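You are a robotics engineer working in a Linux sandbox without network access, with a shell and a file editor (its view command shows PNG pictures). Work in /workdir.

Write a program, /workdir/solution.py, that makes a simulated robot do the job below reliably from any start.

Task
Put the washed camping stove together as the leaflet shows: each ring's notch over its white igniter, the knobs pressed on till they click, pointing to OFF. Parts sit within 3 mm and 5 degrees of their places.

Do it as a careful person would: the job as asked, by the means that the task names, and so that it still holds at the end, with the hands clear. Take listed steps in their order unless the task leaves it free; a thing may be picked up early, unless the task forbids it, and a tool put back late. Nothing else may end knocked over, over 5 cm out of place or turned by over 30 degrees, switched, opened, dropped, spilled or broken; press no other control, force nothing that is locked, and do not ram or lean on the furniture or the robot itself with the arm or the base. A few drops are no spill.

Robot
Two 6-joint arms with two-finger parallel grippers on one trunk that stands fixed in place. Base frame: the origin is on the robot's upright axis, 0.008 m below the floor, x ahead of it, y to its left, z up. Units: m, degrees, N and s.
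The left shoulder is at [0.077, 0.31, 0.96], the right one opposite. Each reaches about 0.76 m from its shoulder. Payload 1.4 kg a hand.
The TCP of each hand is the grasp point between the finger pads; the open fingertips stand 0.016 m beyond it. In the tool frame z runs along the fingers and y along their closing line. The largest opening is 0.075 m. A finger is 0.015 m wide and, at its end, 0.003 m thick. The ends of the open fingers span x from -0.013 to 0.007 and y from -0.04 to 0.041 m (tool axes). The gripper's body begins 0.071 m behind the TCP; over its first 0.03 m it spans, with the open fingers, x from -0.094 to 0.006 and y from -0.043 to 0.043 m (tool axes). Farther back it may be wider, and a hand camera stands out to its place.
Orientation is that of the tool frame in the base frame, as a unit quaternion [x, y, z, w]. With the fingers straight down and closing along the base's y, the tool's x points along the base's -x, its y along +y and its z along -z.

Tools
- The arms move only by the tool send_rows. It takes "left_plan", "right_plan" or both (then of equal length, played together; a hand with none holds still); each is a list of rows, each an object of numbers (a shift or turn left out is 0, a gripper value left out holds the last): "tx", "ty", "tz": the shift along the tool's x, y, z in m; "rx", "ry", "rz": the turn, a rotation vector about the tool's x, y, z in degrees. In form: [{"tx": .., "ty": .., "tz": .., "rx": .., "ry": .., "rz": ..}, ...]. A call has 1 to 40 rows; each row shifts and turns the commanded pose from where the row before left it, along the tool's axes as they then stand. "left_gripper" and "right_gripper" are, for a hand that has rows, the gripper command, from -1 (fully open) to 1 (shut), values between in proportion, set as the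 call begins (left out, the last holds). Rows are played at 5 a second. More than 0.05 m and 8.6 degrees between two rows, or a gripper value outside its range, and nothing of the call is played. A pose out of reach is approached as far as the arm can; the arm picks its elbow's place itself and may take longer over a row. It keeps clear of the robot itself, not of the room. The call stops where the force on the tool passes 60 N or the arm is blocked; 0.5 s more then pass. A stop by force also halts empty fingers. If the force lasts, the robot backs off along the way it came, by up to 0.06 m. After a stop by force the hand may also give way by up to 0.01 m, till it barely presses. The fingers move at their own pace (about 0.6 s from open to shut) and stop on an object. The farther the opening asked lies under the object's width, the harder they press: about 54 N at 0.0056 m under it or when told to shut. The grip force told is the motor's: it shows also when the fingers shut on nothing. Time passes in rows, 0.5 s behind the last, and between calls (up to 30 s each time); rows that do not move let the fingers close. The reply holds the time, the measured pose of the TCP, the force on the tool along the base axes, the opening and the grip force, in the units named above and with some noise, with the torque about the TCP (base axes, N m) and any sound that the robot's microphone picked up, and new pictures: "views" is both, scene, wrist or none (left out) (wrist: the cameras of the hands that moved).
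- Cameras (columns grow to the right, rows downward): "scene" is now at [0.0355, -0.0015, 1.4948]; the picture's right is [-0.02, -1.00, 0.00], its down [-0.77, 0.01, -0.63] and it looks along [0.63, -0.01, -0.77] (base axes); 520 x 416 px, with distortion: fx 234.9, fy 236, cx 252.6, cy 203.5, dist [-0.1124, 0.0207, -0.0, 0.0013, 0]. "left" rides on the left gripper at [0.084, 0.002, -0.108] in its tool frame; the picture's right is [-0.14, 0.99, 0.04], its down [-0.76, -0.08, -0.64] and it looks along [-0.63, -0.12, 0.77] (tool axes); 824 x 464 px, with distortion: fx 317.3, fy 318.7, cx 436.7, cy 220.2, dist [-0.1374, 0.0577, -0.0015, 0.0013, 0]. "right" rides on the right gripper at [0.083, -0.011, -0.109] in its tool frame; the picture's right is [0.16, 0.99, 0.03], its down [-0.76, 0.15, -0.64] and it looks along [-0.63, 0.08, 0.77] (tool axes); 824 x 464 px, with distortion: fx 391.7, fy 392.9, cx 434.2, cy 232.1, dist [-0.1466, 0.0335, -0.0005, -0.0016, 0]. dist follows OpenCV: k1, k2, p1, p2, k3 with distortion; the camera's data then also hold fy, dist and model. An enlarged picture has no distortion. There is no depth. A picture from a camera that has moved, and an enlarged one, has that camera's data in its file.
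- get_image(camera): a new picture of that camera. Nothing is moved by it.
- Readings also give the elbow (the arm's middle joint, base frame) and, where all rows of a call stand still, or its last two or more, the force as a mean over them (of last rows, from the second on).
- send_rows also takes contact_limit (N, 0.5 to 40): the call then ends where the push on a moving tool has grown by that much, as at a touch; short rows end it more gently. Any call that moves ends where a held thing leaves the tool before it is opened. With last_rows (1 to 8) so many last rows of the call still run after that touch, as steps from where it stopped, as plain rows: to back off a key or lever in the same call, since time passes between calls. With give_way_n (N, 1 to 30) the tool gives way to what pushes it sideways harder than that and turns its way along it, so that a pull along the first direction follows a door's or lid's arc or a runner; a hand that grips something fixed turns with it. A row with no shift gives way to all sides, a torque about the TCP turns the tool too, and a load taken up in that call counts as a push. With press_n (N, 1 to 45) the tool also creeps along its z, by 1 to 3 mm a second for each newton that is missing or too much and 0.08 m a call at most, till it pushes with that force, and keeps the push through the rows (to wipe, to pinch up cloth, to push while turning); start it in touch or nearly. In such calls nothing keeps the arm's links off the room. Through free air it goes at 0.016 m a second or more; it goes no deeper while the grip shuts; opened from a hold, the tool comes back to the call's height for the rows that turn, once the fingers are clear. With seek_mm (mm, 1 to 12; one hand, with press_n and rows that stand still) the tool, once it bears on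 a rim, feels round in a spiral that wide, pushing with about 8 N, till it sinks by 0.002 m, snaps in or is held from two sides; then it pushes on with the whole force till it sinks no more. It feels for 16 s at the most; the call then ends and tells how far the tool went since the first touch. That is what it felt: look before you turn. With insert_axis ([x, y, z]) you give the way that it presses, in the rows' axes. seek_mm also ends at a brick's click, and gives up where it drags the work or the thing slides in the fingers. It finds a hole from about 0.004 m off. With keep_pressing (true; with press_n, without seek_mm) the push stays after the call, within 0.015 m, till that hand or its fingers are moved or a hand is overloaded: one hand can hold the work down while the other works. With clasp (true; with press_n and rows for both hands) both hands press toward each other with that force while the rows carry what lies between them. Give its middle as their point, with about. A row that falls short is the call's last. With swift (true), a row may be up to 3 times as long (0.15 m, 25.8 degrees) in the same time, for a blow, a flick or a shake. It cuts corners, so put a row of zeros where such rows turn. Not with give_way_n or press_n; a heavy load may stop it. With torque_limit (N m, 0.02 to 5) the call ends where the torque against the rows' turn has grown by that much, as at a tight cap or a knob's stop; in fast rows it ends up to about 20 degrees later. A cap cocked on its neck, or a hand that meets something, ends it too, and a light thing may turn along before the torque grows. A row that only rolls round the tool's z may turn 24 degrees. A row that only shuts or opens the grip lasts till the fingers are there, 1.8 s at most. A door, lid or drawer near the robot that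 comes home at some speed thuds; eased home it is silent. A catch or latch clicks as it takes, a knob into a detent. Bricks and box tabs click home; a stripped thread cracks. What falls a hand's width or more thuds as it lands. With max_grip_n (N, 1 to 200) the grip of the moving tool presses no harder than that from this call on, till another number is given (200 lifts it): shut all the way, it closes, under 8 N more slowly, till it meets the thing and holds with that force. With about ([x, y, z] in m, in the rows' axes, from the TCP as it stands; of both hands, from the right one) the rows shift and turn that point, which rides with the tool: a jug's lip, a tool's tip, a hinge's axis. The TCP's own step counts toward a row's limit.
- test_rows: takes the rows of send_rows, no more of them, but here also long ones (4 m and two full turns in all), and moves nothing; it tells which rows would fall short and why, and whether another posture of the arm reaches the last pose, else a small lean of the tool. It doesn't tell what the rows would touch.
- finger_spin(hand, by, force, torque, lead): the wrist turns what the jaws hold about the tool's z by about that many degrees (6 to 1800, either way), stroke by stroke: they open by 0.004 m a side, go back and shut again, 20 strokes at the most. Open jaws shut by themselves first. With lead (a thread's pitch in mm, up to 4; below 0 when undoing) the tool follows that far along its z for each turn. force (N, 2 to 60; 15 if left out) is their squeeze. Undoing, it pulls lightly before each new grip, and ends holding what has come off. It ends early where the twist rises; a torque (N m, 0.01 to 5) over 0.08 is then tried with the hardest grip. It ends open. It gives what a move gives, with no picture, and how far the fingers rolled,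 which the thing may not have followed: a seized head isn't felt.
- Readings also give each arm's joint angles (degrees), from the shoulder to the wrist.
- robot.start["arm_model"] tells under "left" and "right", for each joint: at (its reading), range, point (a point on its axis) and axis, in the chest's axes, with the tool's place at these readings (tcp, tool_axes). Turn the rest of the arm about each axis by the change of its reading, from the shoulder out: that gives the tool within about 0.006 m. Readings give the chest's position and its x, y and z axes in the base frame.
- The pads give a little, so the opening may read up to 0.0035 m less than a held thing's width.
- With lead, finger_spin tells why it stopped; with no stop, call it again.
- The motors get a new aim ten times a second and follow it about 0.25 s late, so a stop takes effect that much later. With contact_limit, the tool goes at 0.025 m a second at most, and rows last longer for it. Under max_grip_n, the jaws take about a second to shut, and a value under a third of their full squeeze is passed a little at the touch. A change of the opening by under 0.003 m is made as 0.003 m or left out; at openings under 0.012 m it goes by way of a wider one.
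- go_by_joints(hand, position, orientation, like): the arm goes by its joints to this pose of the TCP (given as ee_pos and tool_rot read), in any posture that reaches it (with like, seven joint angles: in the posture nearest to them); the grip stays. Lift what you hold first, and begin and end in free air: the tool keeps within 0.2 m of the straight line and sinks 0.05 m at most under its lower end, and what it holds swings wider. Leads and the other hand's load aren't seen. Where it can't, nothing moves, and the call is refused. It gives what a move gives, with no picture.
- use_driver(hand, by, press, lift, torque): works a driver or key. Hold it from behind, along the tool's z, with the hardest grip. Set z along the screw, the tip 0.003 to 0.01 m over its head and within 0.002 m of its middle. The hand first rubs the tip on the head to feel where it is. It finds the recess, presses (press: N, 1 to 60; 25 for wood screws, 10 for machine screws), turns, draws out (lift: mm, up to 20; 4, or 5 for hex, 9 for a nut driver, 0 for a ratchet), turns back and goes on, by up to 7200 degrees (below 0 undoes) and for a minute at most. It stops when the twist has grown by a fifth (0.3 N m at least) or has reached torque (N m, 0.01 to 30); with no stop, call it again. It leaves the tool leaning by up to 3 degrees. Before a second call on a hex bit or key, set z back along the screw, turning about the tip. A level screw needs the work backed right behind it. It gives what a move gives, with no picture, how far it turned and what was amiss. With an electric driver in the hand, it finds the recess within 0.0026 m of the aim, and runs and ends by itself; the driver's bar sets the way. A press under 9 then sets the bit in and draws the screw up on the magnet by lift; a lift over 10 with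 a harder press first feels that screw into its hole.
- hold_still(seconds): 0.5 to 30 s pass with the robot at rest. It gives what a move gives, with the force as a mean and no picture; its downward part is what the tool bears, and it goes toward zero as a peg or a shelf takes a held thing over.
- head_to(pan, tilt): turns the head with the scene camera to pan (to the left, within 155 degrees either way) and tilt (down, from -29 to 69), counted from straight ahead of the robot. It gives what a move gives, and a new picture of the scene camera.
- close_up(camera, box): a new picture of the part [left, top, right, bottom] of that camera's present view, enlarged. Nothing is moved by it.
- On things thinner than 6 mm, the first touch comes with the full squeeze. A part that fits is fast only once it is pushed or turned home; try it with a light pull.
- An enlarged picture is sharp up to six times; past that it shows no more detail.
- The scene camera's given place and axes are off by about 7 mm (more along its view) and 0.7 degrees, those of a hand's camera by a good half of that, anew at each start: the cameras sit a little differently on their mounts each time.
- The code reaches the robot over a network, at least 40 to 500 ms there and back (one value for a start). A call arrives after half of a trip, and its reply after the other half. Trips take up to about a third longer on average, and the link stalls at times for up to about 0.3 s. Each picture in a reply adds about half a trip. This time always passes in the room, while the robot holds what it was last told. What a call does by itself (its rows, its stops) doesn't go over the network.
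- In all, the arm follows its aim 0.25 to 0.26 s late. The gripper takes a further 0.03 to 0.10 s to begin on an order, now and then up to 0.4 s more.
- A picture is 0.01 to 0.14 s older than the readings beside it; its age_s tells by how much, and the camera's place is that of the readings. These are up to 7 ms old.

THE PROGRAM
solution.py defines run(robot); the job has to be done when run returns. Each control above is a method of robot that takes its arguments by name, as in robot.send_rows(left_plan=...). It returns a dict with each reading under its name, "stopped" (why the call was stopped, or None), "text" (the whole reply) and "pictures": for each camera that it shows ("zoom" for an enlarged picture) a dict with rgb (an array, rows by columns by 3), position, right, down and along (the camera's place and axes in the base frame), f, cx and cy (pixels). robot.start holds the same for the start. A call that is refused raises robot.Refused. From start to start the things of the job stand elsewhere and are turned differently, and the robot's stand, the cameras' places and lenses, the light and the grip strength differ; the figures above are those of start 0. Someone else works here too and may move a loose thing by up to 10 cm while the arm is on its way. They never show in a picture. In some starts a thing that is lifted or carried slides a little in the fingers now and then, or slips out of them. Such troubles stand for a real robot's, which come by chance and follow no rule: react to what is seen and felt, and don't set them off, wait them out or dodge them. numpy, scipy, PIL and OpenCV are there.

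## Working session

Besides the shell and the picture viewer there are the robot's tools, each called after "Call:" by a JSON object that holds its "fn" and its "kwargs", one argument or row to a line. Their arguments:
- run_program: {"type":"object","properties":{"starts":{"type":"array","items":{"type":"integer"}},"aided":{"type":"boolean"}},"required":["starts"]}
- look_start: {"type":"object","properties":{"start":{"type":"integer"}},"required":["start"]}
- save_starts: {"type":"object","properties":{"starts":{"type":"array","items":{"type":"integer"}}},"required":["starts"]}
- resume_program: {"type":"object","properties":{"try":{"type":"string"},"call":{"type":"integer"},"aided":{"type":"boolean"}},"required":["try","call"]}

Start 0 reads:
time_s: 0.0
left_ee_pos: [0.2755, 0.4477, 0.9871]
left_tool_rot: [-0.001, 1.0, 0.006, 0.001]
left_ft_force: [0.2, 0.2, 0.8]
left_ft_torque: [0.01, -0.01, 0.01]
left_width: 0.075
left_grip_force: 0.1
left_joint angles: [-29.4, 5.4, 0.0, 97.3, 77.0, 90.6, -29.3]
left_elbow: [0.0989, 0.3222, 1.223]
right_ee_pos: [0.3078, -0.1282, 0.9878]
right_tool_rot: [-0.002, 1.0, 0.002, 0.001]
right_ft_force: [0.4, 0.0, -0.5]
right_ft_torque: [0.02, 0.02, 0.04]
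right_width: 0.075
right_grip_force: 0.0
right_joint angles: [30.5, 14.5, 0.0, 86.4, 78.9, 89.8, 30.3]
right_elbow: [0.1339, -0.2562, 1.2161]
chest position: [0.0001, 0.0001, 0.9599]
chest axes: [[1.0, -0.0005, 0.0], [0.0005, 1.0, 0.0], [0.0, 0.0, 1.0]]
head pan, tilt: [-1.1, 50.8]
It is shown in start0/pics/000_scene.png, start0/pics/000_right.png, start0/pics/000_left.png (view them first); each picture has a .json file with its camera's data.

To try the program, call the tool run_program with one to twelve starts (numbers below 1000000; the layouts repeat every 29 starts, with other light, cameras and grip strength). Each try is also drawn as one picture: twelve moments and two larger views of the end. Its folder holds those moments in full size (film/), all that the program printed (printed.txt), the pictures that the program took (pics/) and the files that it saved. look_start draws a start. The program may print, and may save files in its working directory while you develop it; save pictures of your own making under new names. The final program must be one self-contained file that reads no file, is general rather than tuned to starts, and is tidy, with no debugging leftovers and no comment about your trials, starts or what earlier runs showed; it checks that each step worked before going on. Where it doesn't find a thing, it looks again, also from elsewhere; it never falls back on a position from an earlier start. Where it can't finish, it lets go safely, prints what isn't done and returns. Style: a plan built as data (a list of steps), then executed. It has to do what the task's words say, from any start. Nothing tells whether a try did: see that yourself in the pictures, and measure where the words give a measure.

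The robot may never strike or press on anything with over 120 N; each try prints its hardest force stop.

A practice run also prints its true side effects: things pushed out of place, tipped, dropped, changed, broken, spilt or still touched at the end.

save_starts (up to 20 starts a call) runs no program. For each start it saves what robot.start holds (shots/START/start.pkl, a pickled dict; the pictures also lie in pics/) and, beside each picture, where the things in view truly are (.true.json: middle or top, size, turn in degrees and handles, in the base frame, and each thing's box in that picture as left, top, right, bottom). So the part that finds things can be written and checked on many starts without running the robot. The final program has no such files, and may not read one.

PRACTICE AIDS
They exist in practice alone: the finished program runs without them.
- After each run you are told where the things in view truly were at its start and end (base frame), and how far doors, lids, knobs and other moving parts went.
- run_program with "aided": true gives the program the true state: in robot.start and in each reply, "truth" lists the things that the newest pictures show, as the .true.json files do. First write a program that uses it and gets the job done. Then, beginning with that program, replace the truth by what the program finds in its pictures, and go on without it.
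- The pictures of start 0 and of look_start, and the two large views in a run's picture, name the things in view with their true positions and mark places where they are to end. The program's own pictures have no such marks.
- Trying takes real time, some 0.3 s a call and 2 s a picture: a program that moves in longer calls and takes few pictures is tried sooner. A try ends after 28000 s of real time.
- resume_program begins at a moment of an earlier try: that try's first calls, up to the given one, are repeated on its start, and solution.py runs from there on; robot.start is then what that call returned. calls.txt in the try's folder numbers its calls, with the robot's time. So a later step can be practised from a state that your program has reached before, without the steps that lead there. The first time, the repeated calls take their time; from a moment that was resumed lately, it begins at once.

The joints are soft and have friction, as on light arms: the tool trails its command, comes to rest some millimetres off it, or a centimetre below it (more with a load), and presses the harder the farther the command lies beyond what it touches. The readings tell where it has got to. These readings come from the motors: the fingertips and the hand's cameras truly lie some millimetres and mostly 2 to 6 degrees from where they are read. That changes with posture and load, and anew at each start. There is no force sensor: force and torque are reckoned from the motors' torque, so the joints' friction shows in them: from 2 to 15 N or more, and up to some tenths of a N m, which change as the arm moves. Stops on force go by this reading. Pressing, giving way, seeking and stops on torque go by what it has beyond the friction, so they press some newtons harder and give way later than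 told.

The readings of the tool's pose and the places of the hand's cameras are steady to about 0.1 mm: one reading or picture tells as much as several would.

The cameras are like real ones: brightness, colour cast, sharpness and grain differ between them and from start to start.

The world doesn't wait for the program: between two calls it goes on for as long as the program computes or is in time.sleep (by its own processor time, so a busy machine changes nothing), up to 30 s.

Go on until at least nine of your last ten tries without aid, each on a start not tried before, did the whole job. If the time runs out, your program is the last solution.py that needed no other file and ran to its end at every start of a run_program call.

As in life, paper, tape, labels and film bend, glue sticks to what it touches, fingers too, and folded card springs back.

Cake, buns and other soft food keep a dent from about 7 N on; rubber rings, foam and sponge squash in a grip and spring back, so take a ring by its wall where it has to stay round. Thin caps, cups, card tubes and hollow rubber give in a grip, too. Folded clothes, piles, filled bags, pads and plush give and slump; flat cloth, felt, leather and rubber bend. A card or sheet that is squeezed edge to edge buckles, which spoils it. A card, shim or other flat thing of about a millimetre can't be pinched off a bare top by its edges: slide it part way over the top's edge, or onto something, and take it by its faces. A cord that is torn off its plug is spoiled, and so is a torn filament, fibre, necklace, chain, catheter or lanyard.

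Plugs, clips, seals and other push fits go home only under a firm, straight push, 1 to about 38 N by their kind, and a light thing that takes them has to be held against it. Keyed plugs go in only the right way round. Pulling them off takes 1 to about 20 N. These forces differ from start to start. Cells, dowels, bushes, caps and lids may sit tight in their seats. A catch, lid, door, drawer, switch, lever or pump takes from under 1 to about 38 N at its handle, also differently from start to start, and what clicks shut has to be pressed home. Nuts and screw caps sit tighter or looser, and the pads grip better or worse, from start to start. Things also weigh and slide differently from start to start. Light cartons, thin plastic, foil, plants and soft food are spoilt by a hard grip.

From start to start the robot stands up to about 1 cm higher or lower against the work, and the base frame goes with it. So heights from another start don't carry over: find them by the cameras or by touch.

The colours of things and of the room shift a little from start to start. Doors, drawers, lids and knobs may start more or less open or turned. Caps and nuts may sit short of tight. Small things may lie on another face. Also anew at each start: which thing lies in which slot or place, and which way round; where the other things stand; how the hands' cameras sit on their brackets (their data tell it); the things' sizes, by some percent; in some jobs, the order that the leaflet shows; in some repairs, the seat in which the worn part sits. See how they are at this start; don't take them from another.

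```bash
cd /workdir; ls -laR . | head -50; for f in start0/pics/*.json; do echo $f; cat $f; echo; done; nproc; python3 -V
```

```text
.:
total 16
drwxr-xr-x  4 agent agent 4096 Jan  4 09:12 .
drwxr-xr-x 22 root  root  4096 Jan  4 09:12 ..
drwxr-xr-x  2 agent agent 4096 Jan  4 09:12 pics
drwxr-xr-x  3 agent agent 4096 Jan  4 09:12 start0

./pics:
total 8
drwxr-xr-x 2 agent agent 4096 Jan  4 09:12 .
drwxr-xr-x 4 agent agent 4096 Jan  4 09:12 ..

./start0:
total 12
drwxr-xr-x 3 agent agent 4096 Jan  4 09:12 .
drwxr-xr-x 4 agent agent 4096 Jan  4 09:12 ..
drwxr-xr-x 2 agent agent 4096 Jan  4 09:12 pics

./start0/pics:
total 1336
drwxr-xr-x 2 agent agent   4096 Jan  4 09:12 .
drwxr-xr-x 3 agent agent   4096 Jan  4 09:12 ..
-rw-r--r-- 1 agent agent    275 Jan  1  1970 000_left.json
-rw-r--r-- 1 agent agent 530700 Jan  1  1970 000_left.png
-rw-r--r-- 1 agent agent    277 Jan  1  1970 000_right.json
-rw-r--r-- 1 agent agent 516961 Jan  1  1970 000_right.png
-rw-r--r-- 1 agent agent    276 Jan  1  1970 000_scene.json
-rw-r--r-- 1 agent agent 293674 Jan  1  1970 000_scene.png
start0/pics/000_left.json
{"position": [0.1909, 0.4482, 1.0948], "right": [0.1337, 0.9906, -0.0312], "down": [0.764, -0.083, 0.64], "along": [0.6313, -0.1094, -0.7678], "f": 317.3, "cx": 436.7, "cy": 220.2, "fy": 318.7, "dist": [-0.1374, 0.0577, -0.0015, 0.0013, 0], "model": "radial", "age_s": 0.035}
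start0/pics/000_right.json
{"position": [0.2249, -0.1404, 1.0965], "right": [-0.167, 0.9856, -0.0286], "down": [0.7568, 0.1467, 0.637], "along": [0.632, 0.0847, -0.7704], "f": 391.7, "cx": 434.2, "cy": 232.1, "fy": 392.9, "dist": [-0.1466, 0.0335, -0.0005, -0.0016, 0], "model": "radial", "age_s": 0.027}
start0/pics/000_scene.json
{"position": [0.0355, -0.0015, 1.4948], "right": [-0.0191, -0.9998, 0.0], "down": [-0.7744, 0.0148, -0.6326], "along": [0.6325, -0.0121, -0.7745], "f": 234.9, "cx": 252.6, "cy": 203.5, "fy": 236.0, "dist": [-0.1124, 0.0207, -0.0, 0.0013, 0], "model": "radial", "age_s": 0.017}
2
Python 3.13.15
```

View /workdir/start0/pics/000_scene.png

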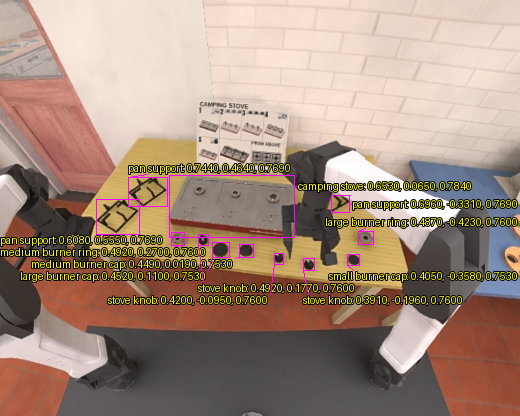

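View /workdir/start0/pics/000_right.png

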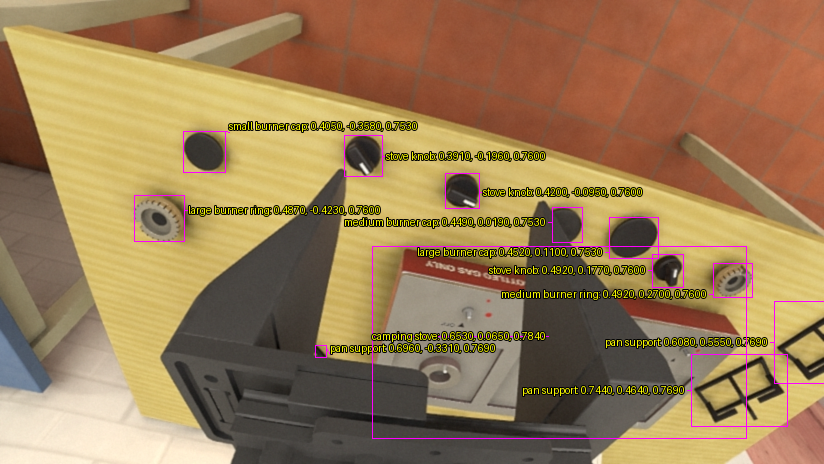

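View /workdir/start0/pics/000_left.png

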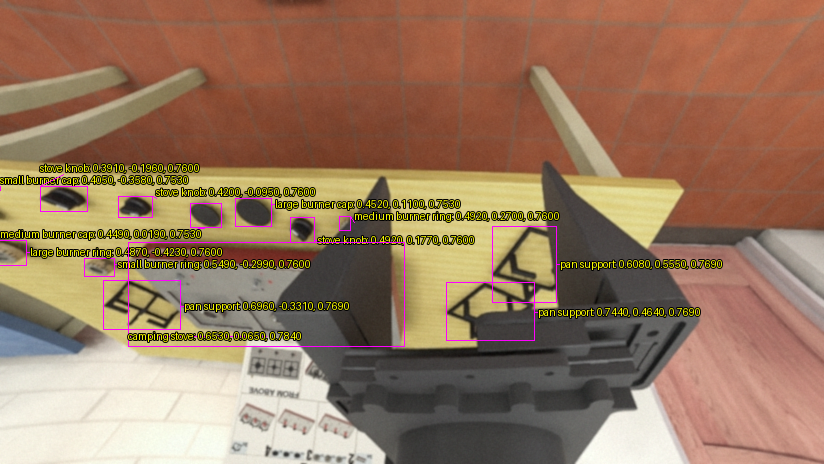

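Call:
{"fn": "save_starts", "kwargs": {
  "starts": [0,1,2,3,4,5,6,7,8,9,10,11,12,13,14,15,16,17,18,19]
}}

```text
shots/0: start.pkl, pics/000_scene.true.json, pics/000_right.true.json, pics/000_left.true.json
shots/1: start.pkl, pics/000_scene.true.json, pics/000_right.true.json, pics/000_left.true.json
shots/2: start.pkl, pics/000_scene.true.json, pics/000_right.true.json, pics/000_left.true.json
shots/3: start.pkl, pics/000_scene.true.json, pics/000_right.true.json, pics/000_left.true.json
shots/4: start.pkl, pics/000_scene.true.json, pics/000_right.true.json, pics/000_left.true.json
shots/5: start.pkl, pics/000_scene.true.json, pics/000_right.true.json, pics/000_left.true.json
shots/6: start.pkl, pics/000_scene.true.json, pics/000_right.true.json, pics/000_left.true.json
shots/7: start.pkl, pics/000_scene.true.json, pics/000_right.true.json, pics/000_left.true.json
shots/8: start.pkl, pics/000_scene.true.json, pics/000_right.true.json, pics/000_left.true.json
shots/9: start.pkl, pics/000_scene.true.json, pics/000_right.true.json, pics/000_left.true.json
shots/10: start.pkl, pics/000_scene.true.json, pics/000_right.true.json, pics/000_left.true.json
shots/11: start.pkl, pics/000_scene.true.json, pics/000_right.true.json, pics/000_left.true.json
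shots/12: start.pkl, pics/000_scene.true.json, pics/000_right.true.json, pics/000_left.true.json
shots/13: start.pkl, pics/000_scene.true.json, pics/000_right.true.json, pics/000_left.true.json
shots/14: start.pkl, pics/000_scene.true.json, pics/000_right.true.json, pics/000_left.true.json
shots/15: start.pkl, pics/000_scene.true.json, pics/000_right.true.json, pics/000_left.true.json
shots/16: start.pkl, pics/000_scene.true.json, pics/000_right.true.json, pics/000_left.true.json
shots/17: start.pkl, pics/000_scene.true.json, pics/000_right.true.json, pics/000_left.true.json
shots/18: start.pkl, pics/000_scene.true.json, pics/000_right.true.json, pics/000_left.true.json
shots/19: start.pkl, pics/000_scene.true.json, pics/000_right.true.json, pics/000_left.true.json
```

Call:
{"fn": "look_start", "kwargs": {
  "start": 1
}}

```text
time_s: 0.0
left_ee_pos: [0.306, 0.136, 1.0099]
left_tool_rot: [0.0, 1.0, 0.001, 0.001]
left_ft_force: [-0.4, 0.2, -0.1]
left_ft_torque: [-0.02, 0.03, -0.03]
left_width: 0.075
left_grip_force: 0.1
left_joint angles: [29.6, 13.8, 0.0, 82.2, 83.9, 90.1, 29.5]
left_elbow: [0.132, 0.2589, 1.2161]
right_ee_pos: [0.2916, -0.1624, 0.9814]
right_tool_rot: [0.0, 1.0, 0.002, 0.0]
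right_ft_force: [0.0, -0.2, 0.7]
right_ft_torque: [-0.03, 0.02, 0.0]
right_width: 0.075
right_grip_force: 0.1
right_joint angles: [26.4, 7.7, 0.0, 96.1, 76.2, 89.8, 26.4]
right_elbow: [0.1099, -0.2751, 1.222]
chest position: [0.0, -0.0002, 0.9602]
chest axes: [[1.0, 0.0004, 0.0], [-0.0004, 1.0, 0.0], [0.0, 0.0, 1.0]]
head pan, tilt: [5.9, 58.8]
pictures: runs/002_start1/pics/000_scene.png, runs/002_start1/pics/000_right.png, runs/002_start1/pics/000_left.png
```

```bash
cd /workdir; cat shots/0/pics/000_scene.true.json; echo; python3 -c "
import pickle
d=pickle.load(open('shots/0/start.pkl','rb'))
for k,v in d.items():
    if k=='pictures':
        for c,p in v.items(): print(c,{a:(b.shape if a=='rgb' else b) for a,b in p.items()})
    else: print(k,repr(v))
"; ls shots/0/pics; pip list 2>/dev/null; free -g
```

```text
{"time_s": 0.0, "things": [{"name": "medium burner ring", "centre": [0.492, 0.27, 0.76], "size": [0.044, 0.044, 0.024], "yaw": -93.0, "tilt": 0, "foot_top_z": [0.748, 0.772], "box": [171, 232, 184, 245]}, {"name": "medium burner cap", "centre": [0.449, 0.019, 0.753], "size": [0.048, 0.048, 0.011], "yaw": -111.0, "tilt": 0, "foot_top_z": [0.748, 0.758], "box": [239, 244, 253, 257]}, {"name": "pan support", "centre": [0.608, 0.555, 0.769], "size": [0.125, 0.125, 0.043], "yaw": -28.0, "tilt": 0, "foot_top_z": [0.748, 0.791], "box": [96, 199, 139, 234]}, {"name": "small burner ring", "centre": [0.549, -0.299, 0.76], "size": [0.037, 0.036, 0.024], "yaw": -165.0, "tilt": 0, "foot_top_z": [0.748, 0.772]}, {"name": "small burner cap", "centre": [0.405, -0.358, 0.753], "size": [0.041, 0.041, 0.011], "yaw": 18.0, "tilt": 0, "foot_top_z": [0.748, 0.758], "box": [347, 254, 359, 265]}, {"name": "pan support", "centre": [0.744, 0.464, 0.769], "size": [0.125, 0.125, 0.043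], "yaw": 139.0, "tilt": 0, "foot_top_z": [0.748, 0.791], "box": [128, 177, 167, 206]}, {"name": "large burner ring", "centre": [0.487, -0.423, 0.76], "size": [0.052, 0.052, 0.024], "yaw": 15.0, "tilt": 0, "foot_top_z": [0.748, 0.772], "box": [358, 231, 373, 244]}, {"name": "large burner cap", "centre": [0.452, 0.11, 0.753], "size": [0.056, 0.056, 0.011], "yaw": -72.0, "tilt": 0, "foot_top_z": [0.748, 0.758], "box": [212, 242, 229, 257]}, {"name": "pan support", "centre": [0.696, -0.331, 0.769], "size": [0.125, 0.125, 0.043], "yaw": 121.0, "tilt": 0, "foot_top_z": [0.748, 0.791], "box": [331, 195, 349, 212]}, {"name": "stove knob", "centre": [0.492, 0.177, 0.76], "size": [0.035, 0.035, 0.024], "yaw": 113.0, "tilt": 0, "foot_top_z": [0.748, 0.772], "box": [198, 234, 208, 245]}, {"name": "stove knob", "centre": [0.391, -0.196, 0.76], "size": [0.035, 0.035, 0.024], "yaw": -54.0, "tilt": 0, "foot_top_z": [0.748, 0.772], "box": [303, 258, 314, 270]}, {"name": "stove knob", "centre": [0.42, -0.095, 0.76], "size": [0.035, 0.035, 0.024], "yaw": -20.0, "tilt": 0, "foot_top_z": [0.748, 0.772], "box": [274, 253, 283, 264]}, {"name": "camping stove", "centre": [0.653, 0.065, 0.784], "size": [0.463, 0.253, 0.072], "yaw": -98.0, "tilt": 0, "foot_top_z": [0.748, 0.82], "box": [169, 175, 294, 237]}]}
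stopped None
text 'time_s: 0.0\nleft_ee_pos: [0.2755, 0.4477, 0.9871]\nleft_tool_rot: [-0.001, 1.0, 0.006, 0.001]\nleft_ft_force: [0.2, 0.2, 0.8]\nleft_ft_torque: [0.01, -0.01, 0.01]\nleft_width: 0.075\nleft_grip_force: 0.1\nleft_joint angles: [-29.4, 5.4, 0.0, 97.3, 77.0, 90.6, -29.3]\nleft_elbow: [0.0989, 0.3222, 1.223]\nright_ee_pos: [0.3078, -0.1282, 0.9878]\nright_tool_rot: [-0.002, 1.0, 0.002, 0.001]\nright_ft_force: [0.4, 0.0, -0.5]\nright_ft_torque: [0.02, 0.02, 0.04]\nright_width: 0.075\nright_grip_force: 0.0\nright_joint angles: [30.5, 14.5, 0.0, 86.4, 78.9, 89.8, 30.3]\nright_elbow: [0.1339, -0.2562, 1.2161]\nchest position: [0.0001, 0.0001, 0.9599]\nchest axes: [[1.0, -0.0005, 0.0], [0.0005, 1.0, 0.0], [0.0, 0.0, 1.0]]\nhead pan, tilt: [-1.1, 50.8]'
time_s 0.0
left_ee_pos [0.2755, 0.4477, 0.9871]
left_tool_rot [-0.001, 1.0, 0.006, 0.001]
left_ft_force [0.2, 0.2, 0.8]
left_ft_torque [0.01, -0.01, 0.01]
left_width 0.075
left_grip_force 0.1
left_joint angles [-29.4, 5.4, 0.0, 97.3, 77.0, 90.6, -29.3]
left_elbow [0.0989, 0.3222, 1.223]
right_ee_pos [0.3078, -0.1282, 0.9878]
right_tool_rot [-0.002, 1.0, 0.002, 0.001]
right_ft_force [0.4, 0.0, -0.5]
right_ft_torque [0.02, 0.02, 0.04]
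right_width 0.075
right_grip_force 0.0
right_joint angles [30.5, 14.5, 0.0, 86.4, 78.9, 89.8, 30.3]
right_elbow [0.1339, -0.2562, 1.2161]
chest position [0.0001, 0.0001, 0.9599]
chest axes [[1.0, -0.0005, 0.0], [0.0005, 1.0, 0.0], [0.0, 0.0, 1.0]]
head pan, tilt [-1.1, 50.8]
scene {'position': array([ 0.0355, -0.0015,  1.4948]), 'right': array([-0.0191, -0.9998,  0.    ]), 'down': array([-0.7744,  0.0148, -0.6326]), 'along': array([ 0.6325, -0.0121, -0.7745]), 'f': 234.9, 'cx': 252.6, 'cy': 203.5, 'fy': 236.0, 'dist': array([-0.1124,  0.0207, -0.    ,  0.0013,  0.    ]), 'model': 'radial', 'age_s': 0.017, 'rgb': (416, 520, 3)}
right {'position': array([ 0.2249, -0.1404,  1.0965]), 'right': array([-0.167 ,  0.9856, -0.0286]), 'down': array([0.7568, 0.1467, 0.637 ]), 'along': array([ 0.632 ,  0.0847, -0.7704]), 'f': 391.7, 'cx': 434.2, 'cy': 232.1, 'fy': 392.9, 'dist': array([-0.1466,  0.0335, -0.0005, -0.0016,  0.    ]), 'model': 'radial', 'age_s': 0.027, 'rgb': (464, 824, 3)}
left {'position': array([0.1909, 0.4482, 1.0948]), 'right': array([ 0.1337,  0.9906, -0.0312]), 'down': array([ 0.764, -0.083,  0.64 ]), 'along': array([ 0.6313, -0.1094, -0.7678]), 'f': 317.3, 'cx': 436.7, 'cy': 220.2, 'fy': 318.7, 'dist': array([-0.1374,  0.0577, -0.0015,  0.0013,  0.    ]), 'model': 'radial', 'age_s': 0.035, 'rgb': (464, 824, 3)}
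arm_model {'left': {'at': [-29.39, 5.4, 0.0, 97.25, 76.98, 90.56, -29.26], 'range': [[-148.0, 173.0], [-88.0, 118.0], [0.0, 0.0], [2.0, 175.0], [-88.0, 88.0], [2.0, 178.0], [-118.0, 118.0]], 'point': [[0.06, 0.3, -0.0409], [0.0774, 0.3098, 0.0], [0.0774, 0.3098, 0.0], [0.0991, 0.322, 0.2628], [0.3188, 0.4458, 0.2677], [0.3536, 0.4654, 0.194], [0.3192, 0.4464, 0.1584]], 'axis': [[0.0, 0.0, -1.0], [-0.4908, 0.8713, 0.0], [0.0, 0.0, 0.0], [-0.4908, 0.8713, 0.0], [-0.4908, 0.8713, 0.0], [0.8713, 0.4908, 0.0065], [-0.0009, -0.0117, 0.9999]], 'slides': [False, False, False, False, False, False, False], 'tcp': [0.2754, 0.4479, 0.0274], 'tool_axes': [[-1.0, -0.0024, -0.0009], [-0.0024, 0.9999, 0.0117], [0.0009, 0.0117, -0.9999]]}, 'right': {'at': [30.47, 14.54, 0.0, 86.38, 78.89, 89.84, 30.29], 'range': [[-148.0, 173.0], [-88.0, 118.0], [0.0, 0.0], [2.0, 175.0], [-88.0, 88.0], [2.0, 178.0], [-118.0, 118.0]], 'point': [[0.06, -0.3, -0.0409], [0.0772, -0.2898, 0.0], [0.0772, -0.2898, 0.0], [0.1343, -0.2562, 0.2555], [0.3515, -0.1285, 0.2681], [0.3857, -0.1083, 0.1942], [0.3518, -0.1282, 0.1588]], 'axis': [[0.0, 0.0, 1.0], [-0.5071, 0.8619, 0.0], [0.0, 0.0, 0.0], [-0.5071, 0.8619, 0.0], [-0.5071, 0.8619, 0.0], [-0.8619, -0.5071, -0.0035], [0.0016, 0.0041, -1.0]], 'slides': [False, False, False, False, False, False, False], 'tcp': [0.308, -0.1278, 0.0277], 'tool_axes': [[-1.0, -0.0032, -0.0016], [-0.0032, 1.0, 0.0041], [0.0016, 0.0041, -1.0]]}}
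000_left.json
000_left.png
000_left.true.json
000_right.json
000_right.png
000_right.true.json
000_scene.json
000_scene.png
000_scene.true.json
               total        used        free      shared  buff/cache   available
Mem:               3           0           3           0           0           3
Swap:              0           0           0
```

View /workdir/runs/002_start1/pics/000_scene.png

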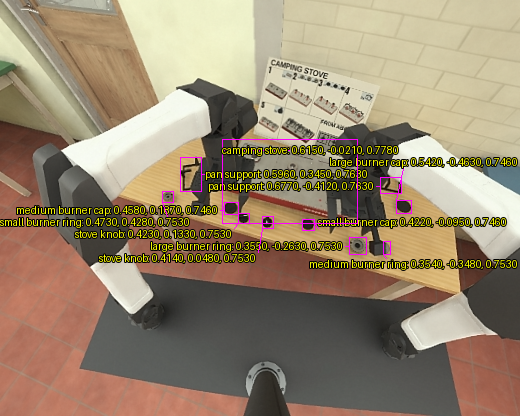

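Call:
{"fn": "save_starts", "kwargs": {
  "starts": [20,21,22,23,24,25,26,27,28]
}}

```text
shots/20: start.pkl, pics/000_scene.true.json, pics/000_right.true.json, pics/000_left.true.json
shots/21: start.pkl, pics/000_scene.true.json, pics/000_right.true.json, pics/000_left.true.json
shots/22: start.pkl, pics/000_scene.true.json, pics/000_right.true.json, pics/000_left.true.json
shots/23: start.pkl, pics/000_scene.true.json, pics/000_right.true.json, pics/000_left.true.json
shots/24: start.pkl, pics/000_scene.true.json, pics/000_right.true.json, pics/000_left.true.json
shots/25: start.pkl, pics/000_scene.true.json, pics/000_right.true.json, pics/000_left.true.json
shots/26: start.pkl, pics/000_scene.true.json, pics/000_right.true.json, pics/000_left.true.json
shots/27: start.pkl, pics/000_scene.true.json, pics/000_right.true.json, pics/000_left.true.json
shots/28: start.pkl, pics/000_scene.true.json, pics/000_right.true.json, pics/000_left.true.json
```

```bash
cd /workdir; mkdir -p dev v; cat > dev/overview.py <<'E'
import pickle,json,numpy as np,cv2
ims=[]
for s in range(29):
    d=pickle.load(open(f'shots/{s}/start.pkl','rb'))
    T={}
    for c in ['scene','left','right']:
        for t in json.load(open(f'shots/{s}/pics/000_{c}.true.json'))['things']:
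            T[(t['name'],tuple(t['centre']))]=t
    print('start',s,len(T),[ (c,p['rgb'].shape[:2],p['f']) for c,p in d['pictures'].items()], d['head pan, tilt'],d['pictures']['scene']['position'])
    for k in sorted(T):
        t=T[k]
        if s<4 or 'camping' in k[0] or t['tilt']: print('   ',t['name'],t['centre'],t['size'],t['yaw'],t['tilt'],t['foot_top_z'],{a:b for a,b in t.items() if a not in('name','centre','size','yaw','tilt','foot_top_z','box')})
    ims.append(d['pictures']['scene']['rgb'])
import PIL.Image as I
for k in range(0,29,12):
    L=[cv2.resize(i,(520,416)) for i in ims[k:k+12]]
    while len(L)%4: L.append(L[0]*0)
    I.fromarray(np.vstack([np.hstack(L[i:i+4]) for i in range(0,len(L),4)])).save(f'v/ov{k}.png')
E
python3 dev/overview.py; python3 -c "import cv2,scipy,numpy;print(cv2.__version__,scipy.__version__,numpy.__version__)"
```

```text
start 0 13 [('scene', (416, 520), 234.9), ('right', (464, 824), 391.7), ('left', (464, 824), 317.3)] [-1.1, 50.8] [ 0.0355 -0.0015  1.4948]
    camping stove [0.653, 0.065, 0.784] [0.463, 0.253, 0.072] -98.0 0 [0.748, 0.82] {}
    large burner cap [0.452, 0.11, 0.753] [0.056, 0.056, 0.011] -72.0 0 [0.748, 0.758] {}
    large burner ring [0.487, -0.423, 0.76] [0.052, 0.052, 0.024] 15.0 0 [0.748, 0.772] {}
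    medium burner cap [0.449, 0.019, 0.753] [0.048, 0.048, 0.011] -111.0 0 [0.748, 0.758] {}
    medium burner ring [0.492, 0.27, 0.76] [0.044, 0.044, 0.024] -93.0 0 [0.748, 0.772] {}
    pan support [0.608, 0.555, 0.769] [0.125, 0.125, 0.043] -28.0 0 [0.748, 0.791] {}
    pan support [0.696, -0.331, 0.769] [0.125, 0.125, 0.043] 121.0 0 [0.748, 0.791] {}
    pan support [0.744, 0.464, 0.769] [0.125, 0.125, 0.043] 139.0 0 [0.748, 0.791] {}
    small burner cap [0.405, -0.358, 0.753] [0.041, 0.041, 0.011] 18.0 0 [0.748, 0.758] {}
    small burner ring [0.549, -0.299, 0.76] [0.037, 0.036, 0.024] -165.0 0 [0.748, 0.772] {}
    stove knob [0.391, -0.196, 0.76] [0.035, 0.035, 0.024] -54.0 0 [0.748, 0.772] {}
    stove knob [0.42, -0.095, 0.76] [0.035, 0.035, 0.024] -20.0 0 [0.748, 0.772] {}
    stove knob [0.492, 0.177, 0.76] [0.035, 0.035, 0.024] 113.0 0 [0.748, 0.772] {}
start 1 13 [('scene', (416, 520), 234.5), ('right', (464, 824), 327.9), ('left', (464, 824), 295.4)] [5.9, 58.8] [0.0258 0.0074 1.4839]
    camping stove [0.615, -0.021, 0.778] [0.478, 0.261, 0.075] -101.0 0 [0.74, 0.815] {}
    large burner cap [0.542, -0.463, 0.746] [0.058, 0.058, 0.011] -27.0 0 [0.74, 0.751] {}
    large burner ring [0.355, -0.263, 0.753] [0.054, 0.054, 0.025] 169.0 0 [0.74, 0.765] {}
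    medium burner cap [0.458, 0.187, 0.746] [0.05, 0.05, 0.011] 78.0 0 [0.74, 0.751] {}
    medium burner ring [0.354, -0.348, 0.753] [0.046, 0.046, 0.025] 162.0 0 [0.74, 0.765] {}
    pan support [0.596, 0.345, 0.763] [0.128, 0.128, 0.045] 107.0 0 [0.74, 0.785] {}
    pan support [0.677, -0.412, 0.763] [0.128, 0.128, 0.045] 172.0 0 [0.74, 0.785] {}
    pan support [0.798, 0.283, 0.763] [0.128, 0.128, 0.045] 94.0 0 [0.74, 0.785] {}
    small burner cap [0.422, -0.095, 0.746] [0.042, 0.042, 0.011] -74.0 0 [0.74, 0.751] {}
    small burner ring [0.473, 0.428, 0.753] [0.038, 0.038, 0.025] 25.0 0 [0.74, 0.765] {}
    stove knob [0.414, 0.048, 0.753] [0.036, 0.036, 0.025] 91.0 0 [0.74, 0.765] {}
    stove knob [0.423, 0.133, 0.753] [0.036, 0.036, 0.025] -176.0 0 [0.74, 0.765] {}
    stove knob [0.449, -0.323, 0.753] [0.036, 0.036, 0.025] -75.0 0 [0.74, 0.765] {}
start 2 13 [('scene', (416, 520), 281.0), ('right', (464, 824), 370.9), ('left', (464, 824), 402.1)] [13.1, 56.6] [0.027  0.0169 1.4868]
    camping stove [0.608, 0.206, 0.772] [0.519, 0.283, 0.081] -87.0 0 [0.731, 0.813] {}
    large burner cap [0.397, 0.304, 0.737] [0.063, 0.063, 0.012] -139.0 0 [0.731, 0.743] {}
    large burner ring [0.521, -0.162, 0.745] [0.058, 0.058, 0.027] 20.0 0 [0.731, 0.759] {}
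    medium burner cap [0.393, 0.188, 0.737] [0.054, 0.054, 0.012] 2.0 0 [0.731, 0.743] {}
    medium burner ring [0.414, -0.066, 0.745] [0.05, 0.049, 0.027] 67.0 0 [0.731, 0.759] {}
    pan support [0.442, 0.634, 0.756] [0.139, 0.139, 0.049] -179.0 0 [0.731, 0.78] {}
    pan support [0.66, 0.648, 0.756] [0.139, 0.139, 0.049] 26.0 0 [0.731, 0.78] {}
    pan support [0.695, -0.12, 0.756] [0.139, 0.139, 0.049] -71.0 0 [0.731, 0.78] {}
    small burner cap [0.458, -0.312, 0.737] [0.045, 0.045, 0.012] 43.0 0 [0.731, 0.743] {}
    small burner ring [0.429, -0.163, 0.745] [0.041, 0.041, 0.027] 171.0 0 [0.731, 0.759] {}
    stove knob [0.409, 0.09, 0.745] [0.039, 0.039, 0.027] -85.0 0 [0.731, 0.759] {}
    stove knob [0.434, 0.499, 0.745] [0.039, 0.039, 0.027] -21.0 0 [0.731, 0.759] {}
    stove knob [0.652, -0.249, 0.745] [0.039, 0.039, 0.027] 137.0 0 [0.731, 0.759] {}
start 3 12 [('scene', (416, 520), 249.8), ('right', (464, 824), 346.6), ('left', (464, 824), 424.3)] [7.8, 54.1] [0.0311 0.0105 1.4901]
    large burner cap [0.494, -0.033, 0.737] [0.061, 0.061, 0.012] -71.0 0 [0.731, 0.743] {}
    large burner ring [0.535, -0.145, 0.744] [0.057, 0.057, 0.026] -57.0 0 [0.731, 0.757] {}
    medium burner cap [0.449, 0.216, 0.737] [0.053, 0.053, 0.012] 50.0 0 [0.731, 0.743] {}
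    medium burner ring [0.496, 0.155, 0.744] [0.048, 0.048, 0.026] -15.0 0 [0.731, 0.757] {}
    pan support [0.458, 0.541, 0.755] [0.136, 0.136, 0.047] -141.0 0 [0.731, 0.778] {}
    pan support [0.658, 0.594, 0.755] [0.136, 0.136, 0.047] -80.0 0 [0.731, 0.778] {}
    pan support [0.738, -0.108, 0.755] [0.136, 0.136, 0.047] 65.0 0 [0.731, 0.778] {}
    small burner cap [0.514, 0.049, 0.737] [0.044, 0.044, 0.012] -139.0 0 [0.731, 0.743] {}
    small burner ring [0.67, -0.283, 0.744] [0.04, 0.04, 0.026] 129.0 0 [0.731, 0.757] {}
    stove knob [0.442, 0.322, 0.744] [0.038, 0.038, 0.026] -29.0 0 [0.731, 0.757] {}
    stove knob [0.46, 0.062, 0.744] [0.038, 0.038, 0.026] 136.0 0 [0.731, 0.757] {}
    stove knob [0.628, -0.219, 0.744] [0.038, 0.038, 0.026] 53.0 0 [0.731, 0.757] {}
start 4 12 [('scene', (416, 520), 292.1), ('right', (464, 824), 400.2), ('left', (464, 824), 357.9)] [-16.8, 56.4] [ 0.0259 -0.0218  1.4871]
start 5 13 [('scene', (416, 520), 259.8), ('right', (464, 824), 313.1), ('left', (464, 824), 362.4)] [15.5, 49.0] [0.0342 0.0223 1.4973]
    camping stove [0.596, 0.221, 0.781] [0.519, 0.283, 0.081] -76.0 0 [0.74, 0.821] {}
start 6 13 [('scene', (416, 520), 234.4), ('right', (464, 824), 385.4), ('left', (464, 824), 347.6)] [1.0, 57.4] [2.7800e-02 1.3000e-03 1.4857e+00]
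    camping stove [0.62, 0.063, 0.77] [0.5, 0.273, 0.078] -100.0 0 [0.731, 0.809] {}
start 7 13 [('scene', (416, 520), 262.6), ('right', (464, 824), 331.0), ('left', (464, 824), 337.5)] [7.7, 51.0] [0.0345 0.0108 1.4945]
    camping stove [0.593, 0.154, 0.77] [0.513, 0.28, 0.08] -82.0 0 [0.73, 0.81] {}
start 8 13 [('scene', (416, 520), 250.1), ('right', (464, 824), 340.9), ('left', (464, 824), 404.1)] [3.6, 60.0] [0.0245 0.0044 1.4824]
    camping stove [0.544, 0.087, 0.781] [0.479, 0.261, 0.075] -89.0 0 [0.744, 0.818] {}
start 9 13 [('scene', (416, 520), 280.1), ('right', (464, 824), 339.3), ('left', (464, 824), 319.2)] [4.6, 58.8] [0.0259 0.0058 1.4839]
    camping stove [0.57, 0.142, 0.777] [0.516, 0.282, 0.081] -85.0 0 [0.736, 0.817] {}
start 10 13 [('scene', (416, 520), 226.5), ('right', (464, 824), 353.5), ('left', (464, 824), 309.9)] [16.8, 58.0] [0.024  0.0212 1.485 ]
    camping stove [0.554, 0.297, 0.772] [0.465, 0.254, 0.073] -79.0 0 [0.736, 0.808] {}
start 11 13 [('scene', (416, 520), 280.7), ('right', (464, 824), 366.8), ('left', (464, 824), 361.6)] [-5.6, 56.2] [ 0.029  -0.0073  1.4873]
    camping stove [0.578, -0.047, 0.783] [0.519, 0.283, 0.081] -98.0 0 [0.742, 0.823] {}
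start 12 13 [('scene', (416, 520), 271.4), ('right', (464, 824), 347.1), ('left', (464, 824), 320.5)] [6.1, 58.6] [0.0261 0.0078 1.4843]
    camping stove [0.579, 0.076, 0.777] [0.518, 0.283, 0.081] -93.0 0 [0.736, 0.817] {}
start 13 13 [('scene', (416, 520), 265.6), ('right', (464, 824), 322.3), ('left', (464, 824), 348.5)] [-1.7, 57.8] [ 0.0275 -0.0021  1.4854]
    camping stove [0.605, 0.036, 0.784] [0.502, 0.274, 0.078] -95.0 0 [0.745, 0.823] {}
start 14 13 [('scene', (416, 520), 231.7), ('right', (464, 824), 391.3), ('left', (464, 824), 371.8)] [12.8, 65.5] [0.0158 0.014  1.476 ]
    camping stove [0.555, 0.146, 0.77] [0.467, 0.255, 0.073] -81.0 0 [0.733, 0.806] {}
start 15 13 [('scene', (416, 520), 285.3), ('right', (464, 824), 329.5), ('left', (464, 824), 368.9)] [2.9, 59.7] [0.025  0.0036 1.4829]
    camping stove [0.581, 0.112, 0.769] [0.491, 0.268, 0.077] -95.0 0 [0.73, 0.807] {}
start 16 13 [('scene', (416, 520), 253.1), ('right', (464, 824), 328.7), ('left', (464, 824), 372.0)] [17.6, 61.5] [0.0195 0.0209 1.4807]
    camping stove [0.524, 0.114, 0.778] [0.511, 0.279, 0.08] -81.0 0 [0.738, 0.818] {}
start 17 13 [('scene', (416, 520), 252.0), ('right', (464, 824), 420.4), ('left', (464, 824), 368.0)] [11.8, 56.6] [0.0274 0.0154 1.4868]
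    camping stove [0.596, 0.157, 0.784] [0.45, 0.245, 0.07] -84.0 0 [0.749, 0.819] {}
start 18 13 [('scene', (416, 520), 235.1), ('right', (464, 824), 347.6), ('left', (464, 824), 336.1)] [9.7, 59.1] [0.0248 0.0121 1.4835]
    camping stove [0.563, 0.081, 0.785] [0.486, 0.265, 0.076] -87.0 0 [0.748, 0.823] {}
start 19 12 [('scene', (416, 520), 260.1), ('right', (464, 824), 378.5), ('left', (464, 824), 328.3)] [-3.1, 58.8] [ 0.0262 -0.0039  1.4841]
start 20 13 [('scene', (416, 520), 242.6), ('right', (464, 824), 320.3), ('left', (464, 824), 305.6)] [-2.2, 60.6] [ 0.024  -0.0027  1.4818]
    camping stove [0.561, -0.012, 0.788] [0.501, 0.273, 0.078] -101.0 0 [0.749, 0.827] {}
start 21 12 [('scene', (416, 520), 267.8), ('right', (464, 824), 317.5), ('left', (464, 824), 431.9)] [-3.0, 53.5] [ 0.0324 -0.0041  1.491 ]
start 22 13 [('scene', (416, 520), 265.0), ('right', (464, 824), 346.0), ('left', (464, 824), 332.9)] [11.3, 52.5] [0.032  0.0157 1.4924]
    camping stove [0.566, 0.131, 0.772] [0.444, 0.242, 0.069] -79.0 0 [0.737, 0.807] {}
start 23 13 [('scene', (416, 520), 213.8), ('right', (464, 824), 342.6), ('left', (464, 824), 366.6)] [-4.9, 58.2] [ 0.0268 -0.0062  1.4848]
    camping stove [0.575, -0.081, 0.781] [0.449, 0.245, 0.07] -99.0 0 [0.746, 0.816] {}
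start 24 13 [('scene', (416, 520), 245.5), ('right', (464, 824), 371.7), ('left', (464, 824), 410.1)] [5.1, 60.4] [0.0239 0.0063 1.4819]
    camping stove [0.591, 0.055, 0.775] [0.497, 0.271, 0.078] -99.0 0 [0.736, 0.814] {}
start 25 13 [('scene', (416, 520), 268.8), ('right', (464, 824), 322.5), ('left', (464, 824), 351.0)] [9.6, 60.2] [0.0235 0.0118 1.4822]
    camping stove [0.529, 0.23, 0.776] [0.492, 0.268, 0.077] -86.0 0 [0.738, 0.815] {}
start 26 13 [('scene', (416, 520), 247.8), ('right', (464, 824), 389.0), ('left', (464, 824), 358.6)] [12.5, 60.9] [0.0219 0.015  1.4813]
    camping stove [0.63, 0.214, 0.769] [0.479, 0.262, 0.075] -85.0 0 [0.732, 0.807] {}
start 27 13 [('scene', (416, 520), 228.4), ('right', (464, 824), 386.6), ('left', (464, 824), 388.6)] [-4.4, 59.3] [ 0.0255 -0.0055  1.4834]
    camping stove [0.557, -0.039, 0.774] [0.506, 0.276, 0.079] -102.0 0 [0.735, 0.814] {}
start 28 13 [('scene', (416, 520), 247.8), ('right', (464, 824), 303.8), ('left', (464, 824), 310.7)] [0.1, 59.9] [2.4900e-02 1.0000e-04 1.4826e+00]
    camping stove [0.56, 0.071, 0.774] [0.487, 0.266, 0.076] -88.0 0 [0.736, 0.812] {}
4.12.0 1.16.1 2.3.5
```

View /workdir/v/ov0.png

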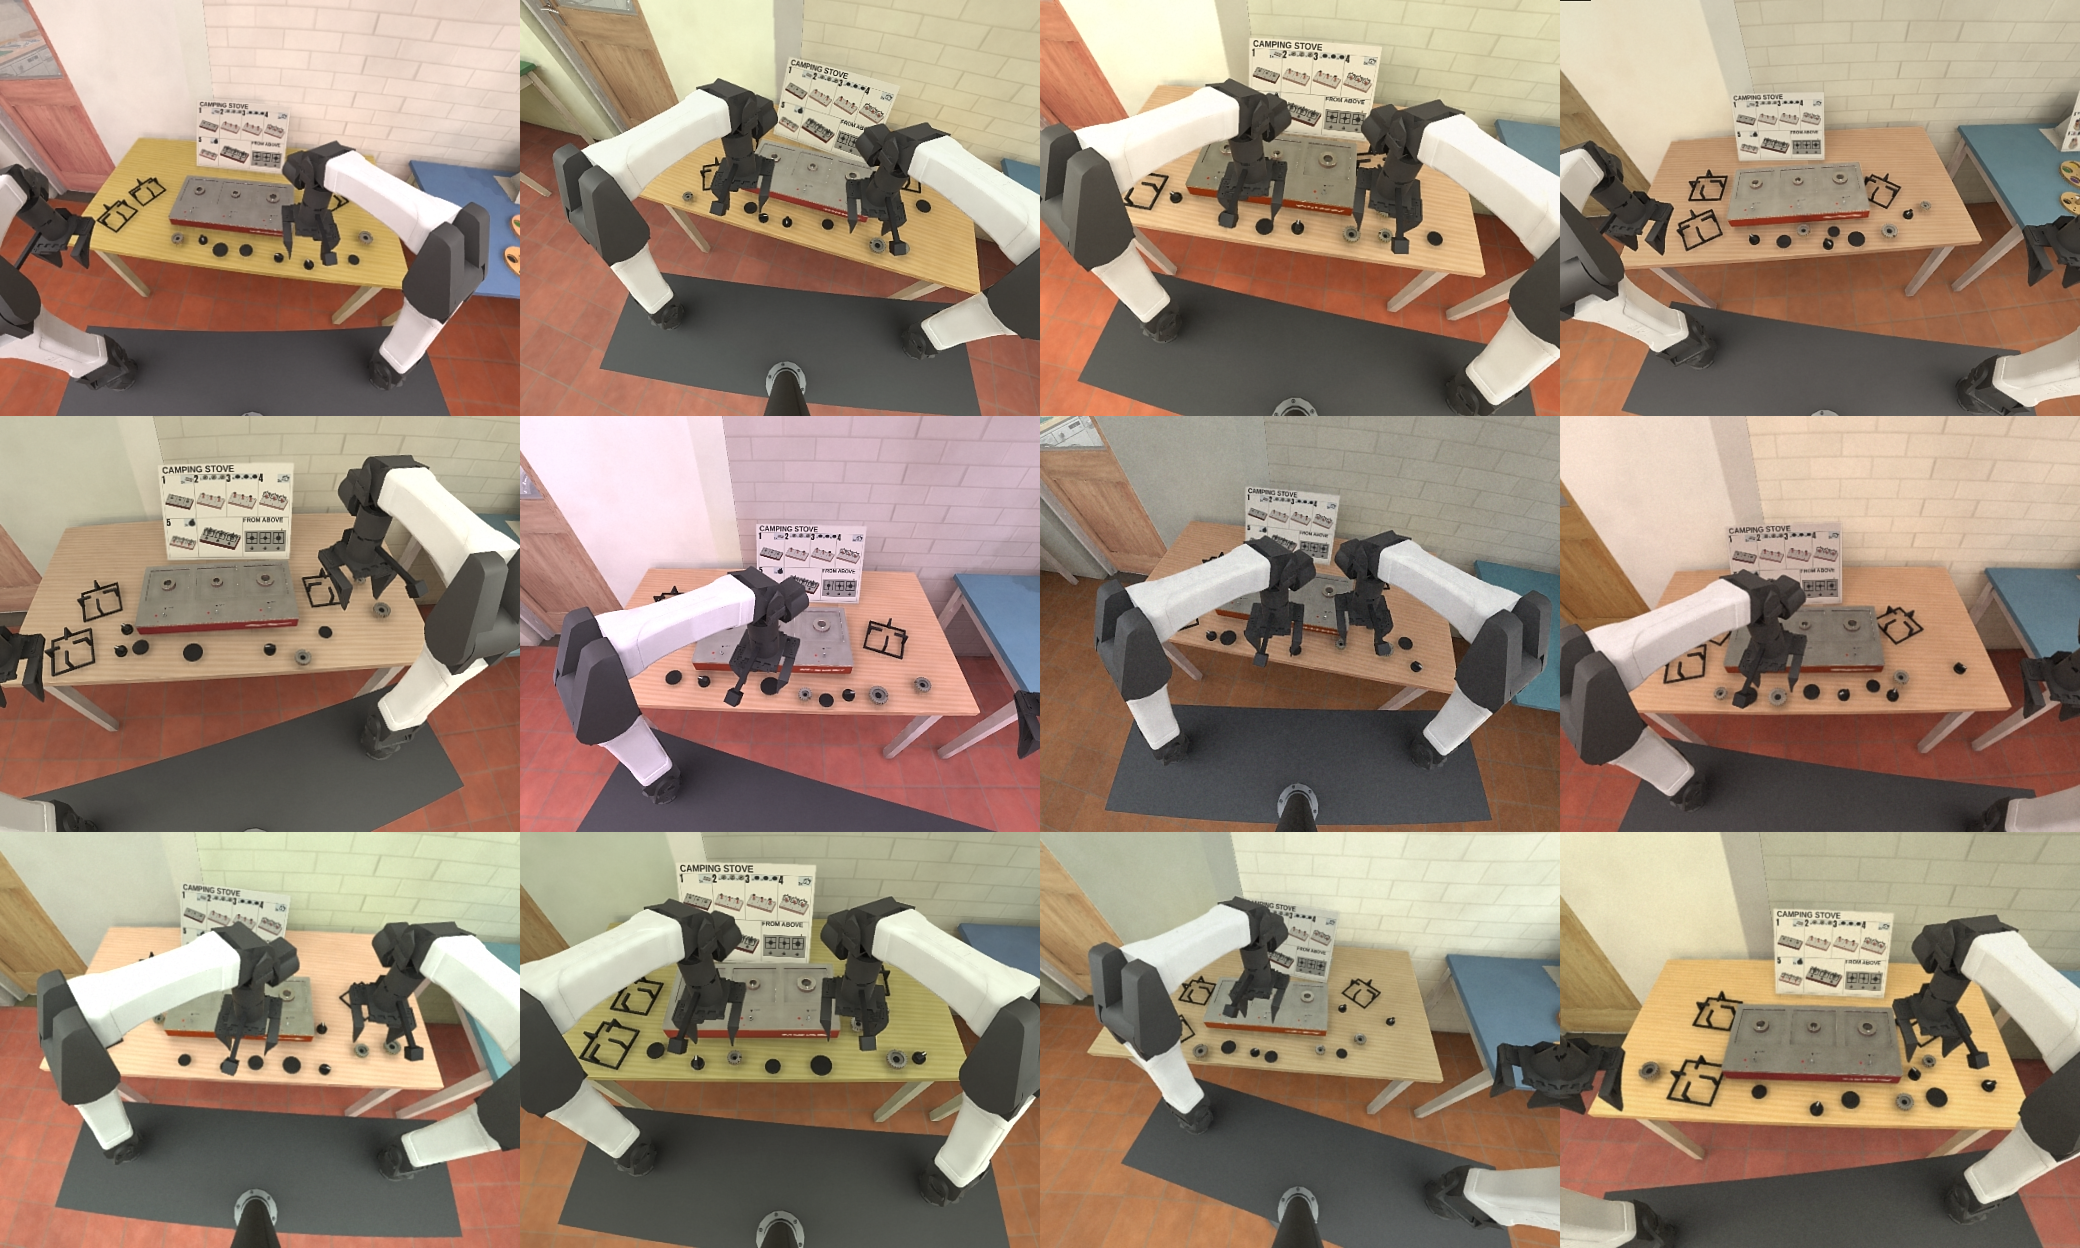

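```bash
cd /workdir; cat > solution.py <<'E'
import numpy as np, pickle
def run(robot):
    print(robot.start.get('truth'))
    out=[]
    for box in [[165,85,275,165],[170,95,225,135],[215,95,270,135],[170,125,225,165],[215,125,270,165],[160,145,320,245],[170,160,230,220],[210,160,270,220],[255,160,315,220],[105,160,185,260],[180,215,260,260],[255,210,345,260],[300,165,380,225]]:
        r=robot.close_up(camera='scene',box=box)
        p=r['pictures']['zoom']
        print({k:(v.shape if k=='rgb' else v) for k,v in p.items()}, r['text'])
        out.append(r)
    pickle.dump(out,open('z.pkl','wb'))
E
```

```text
(no output)
```

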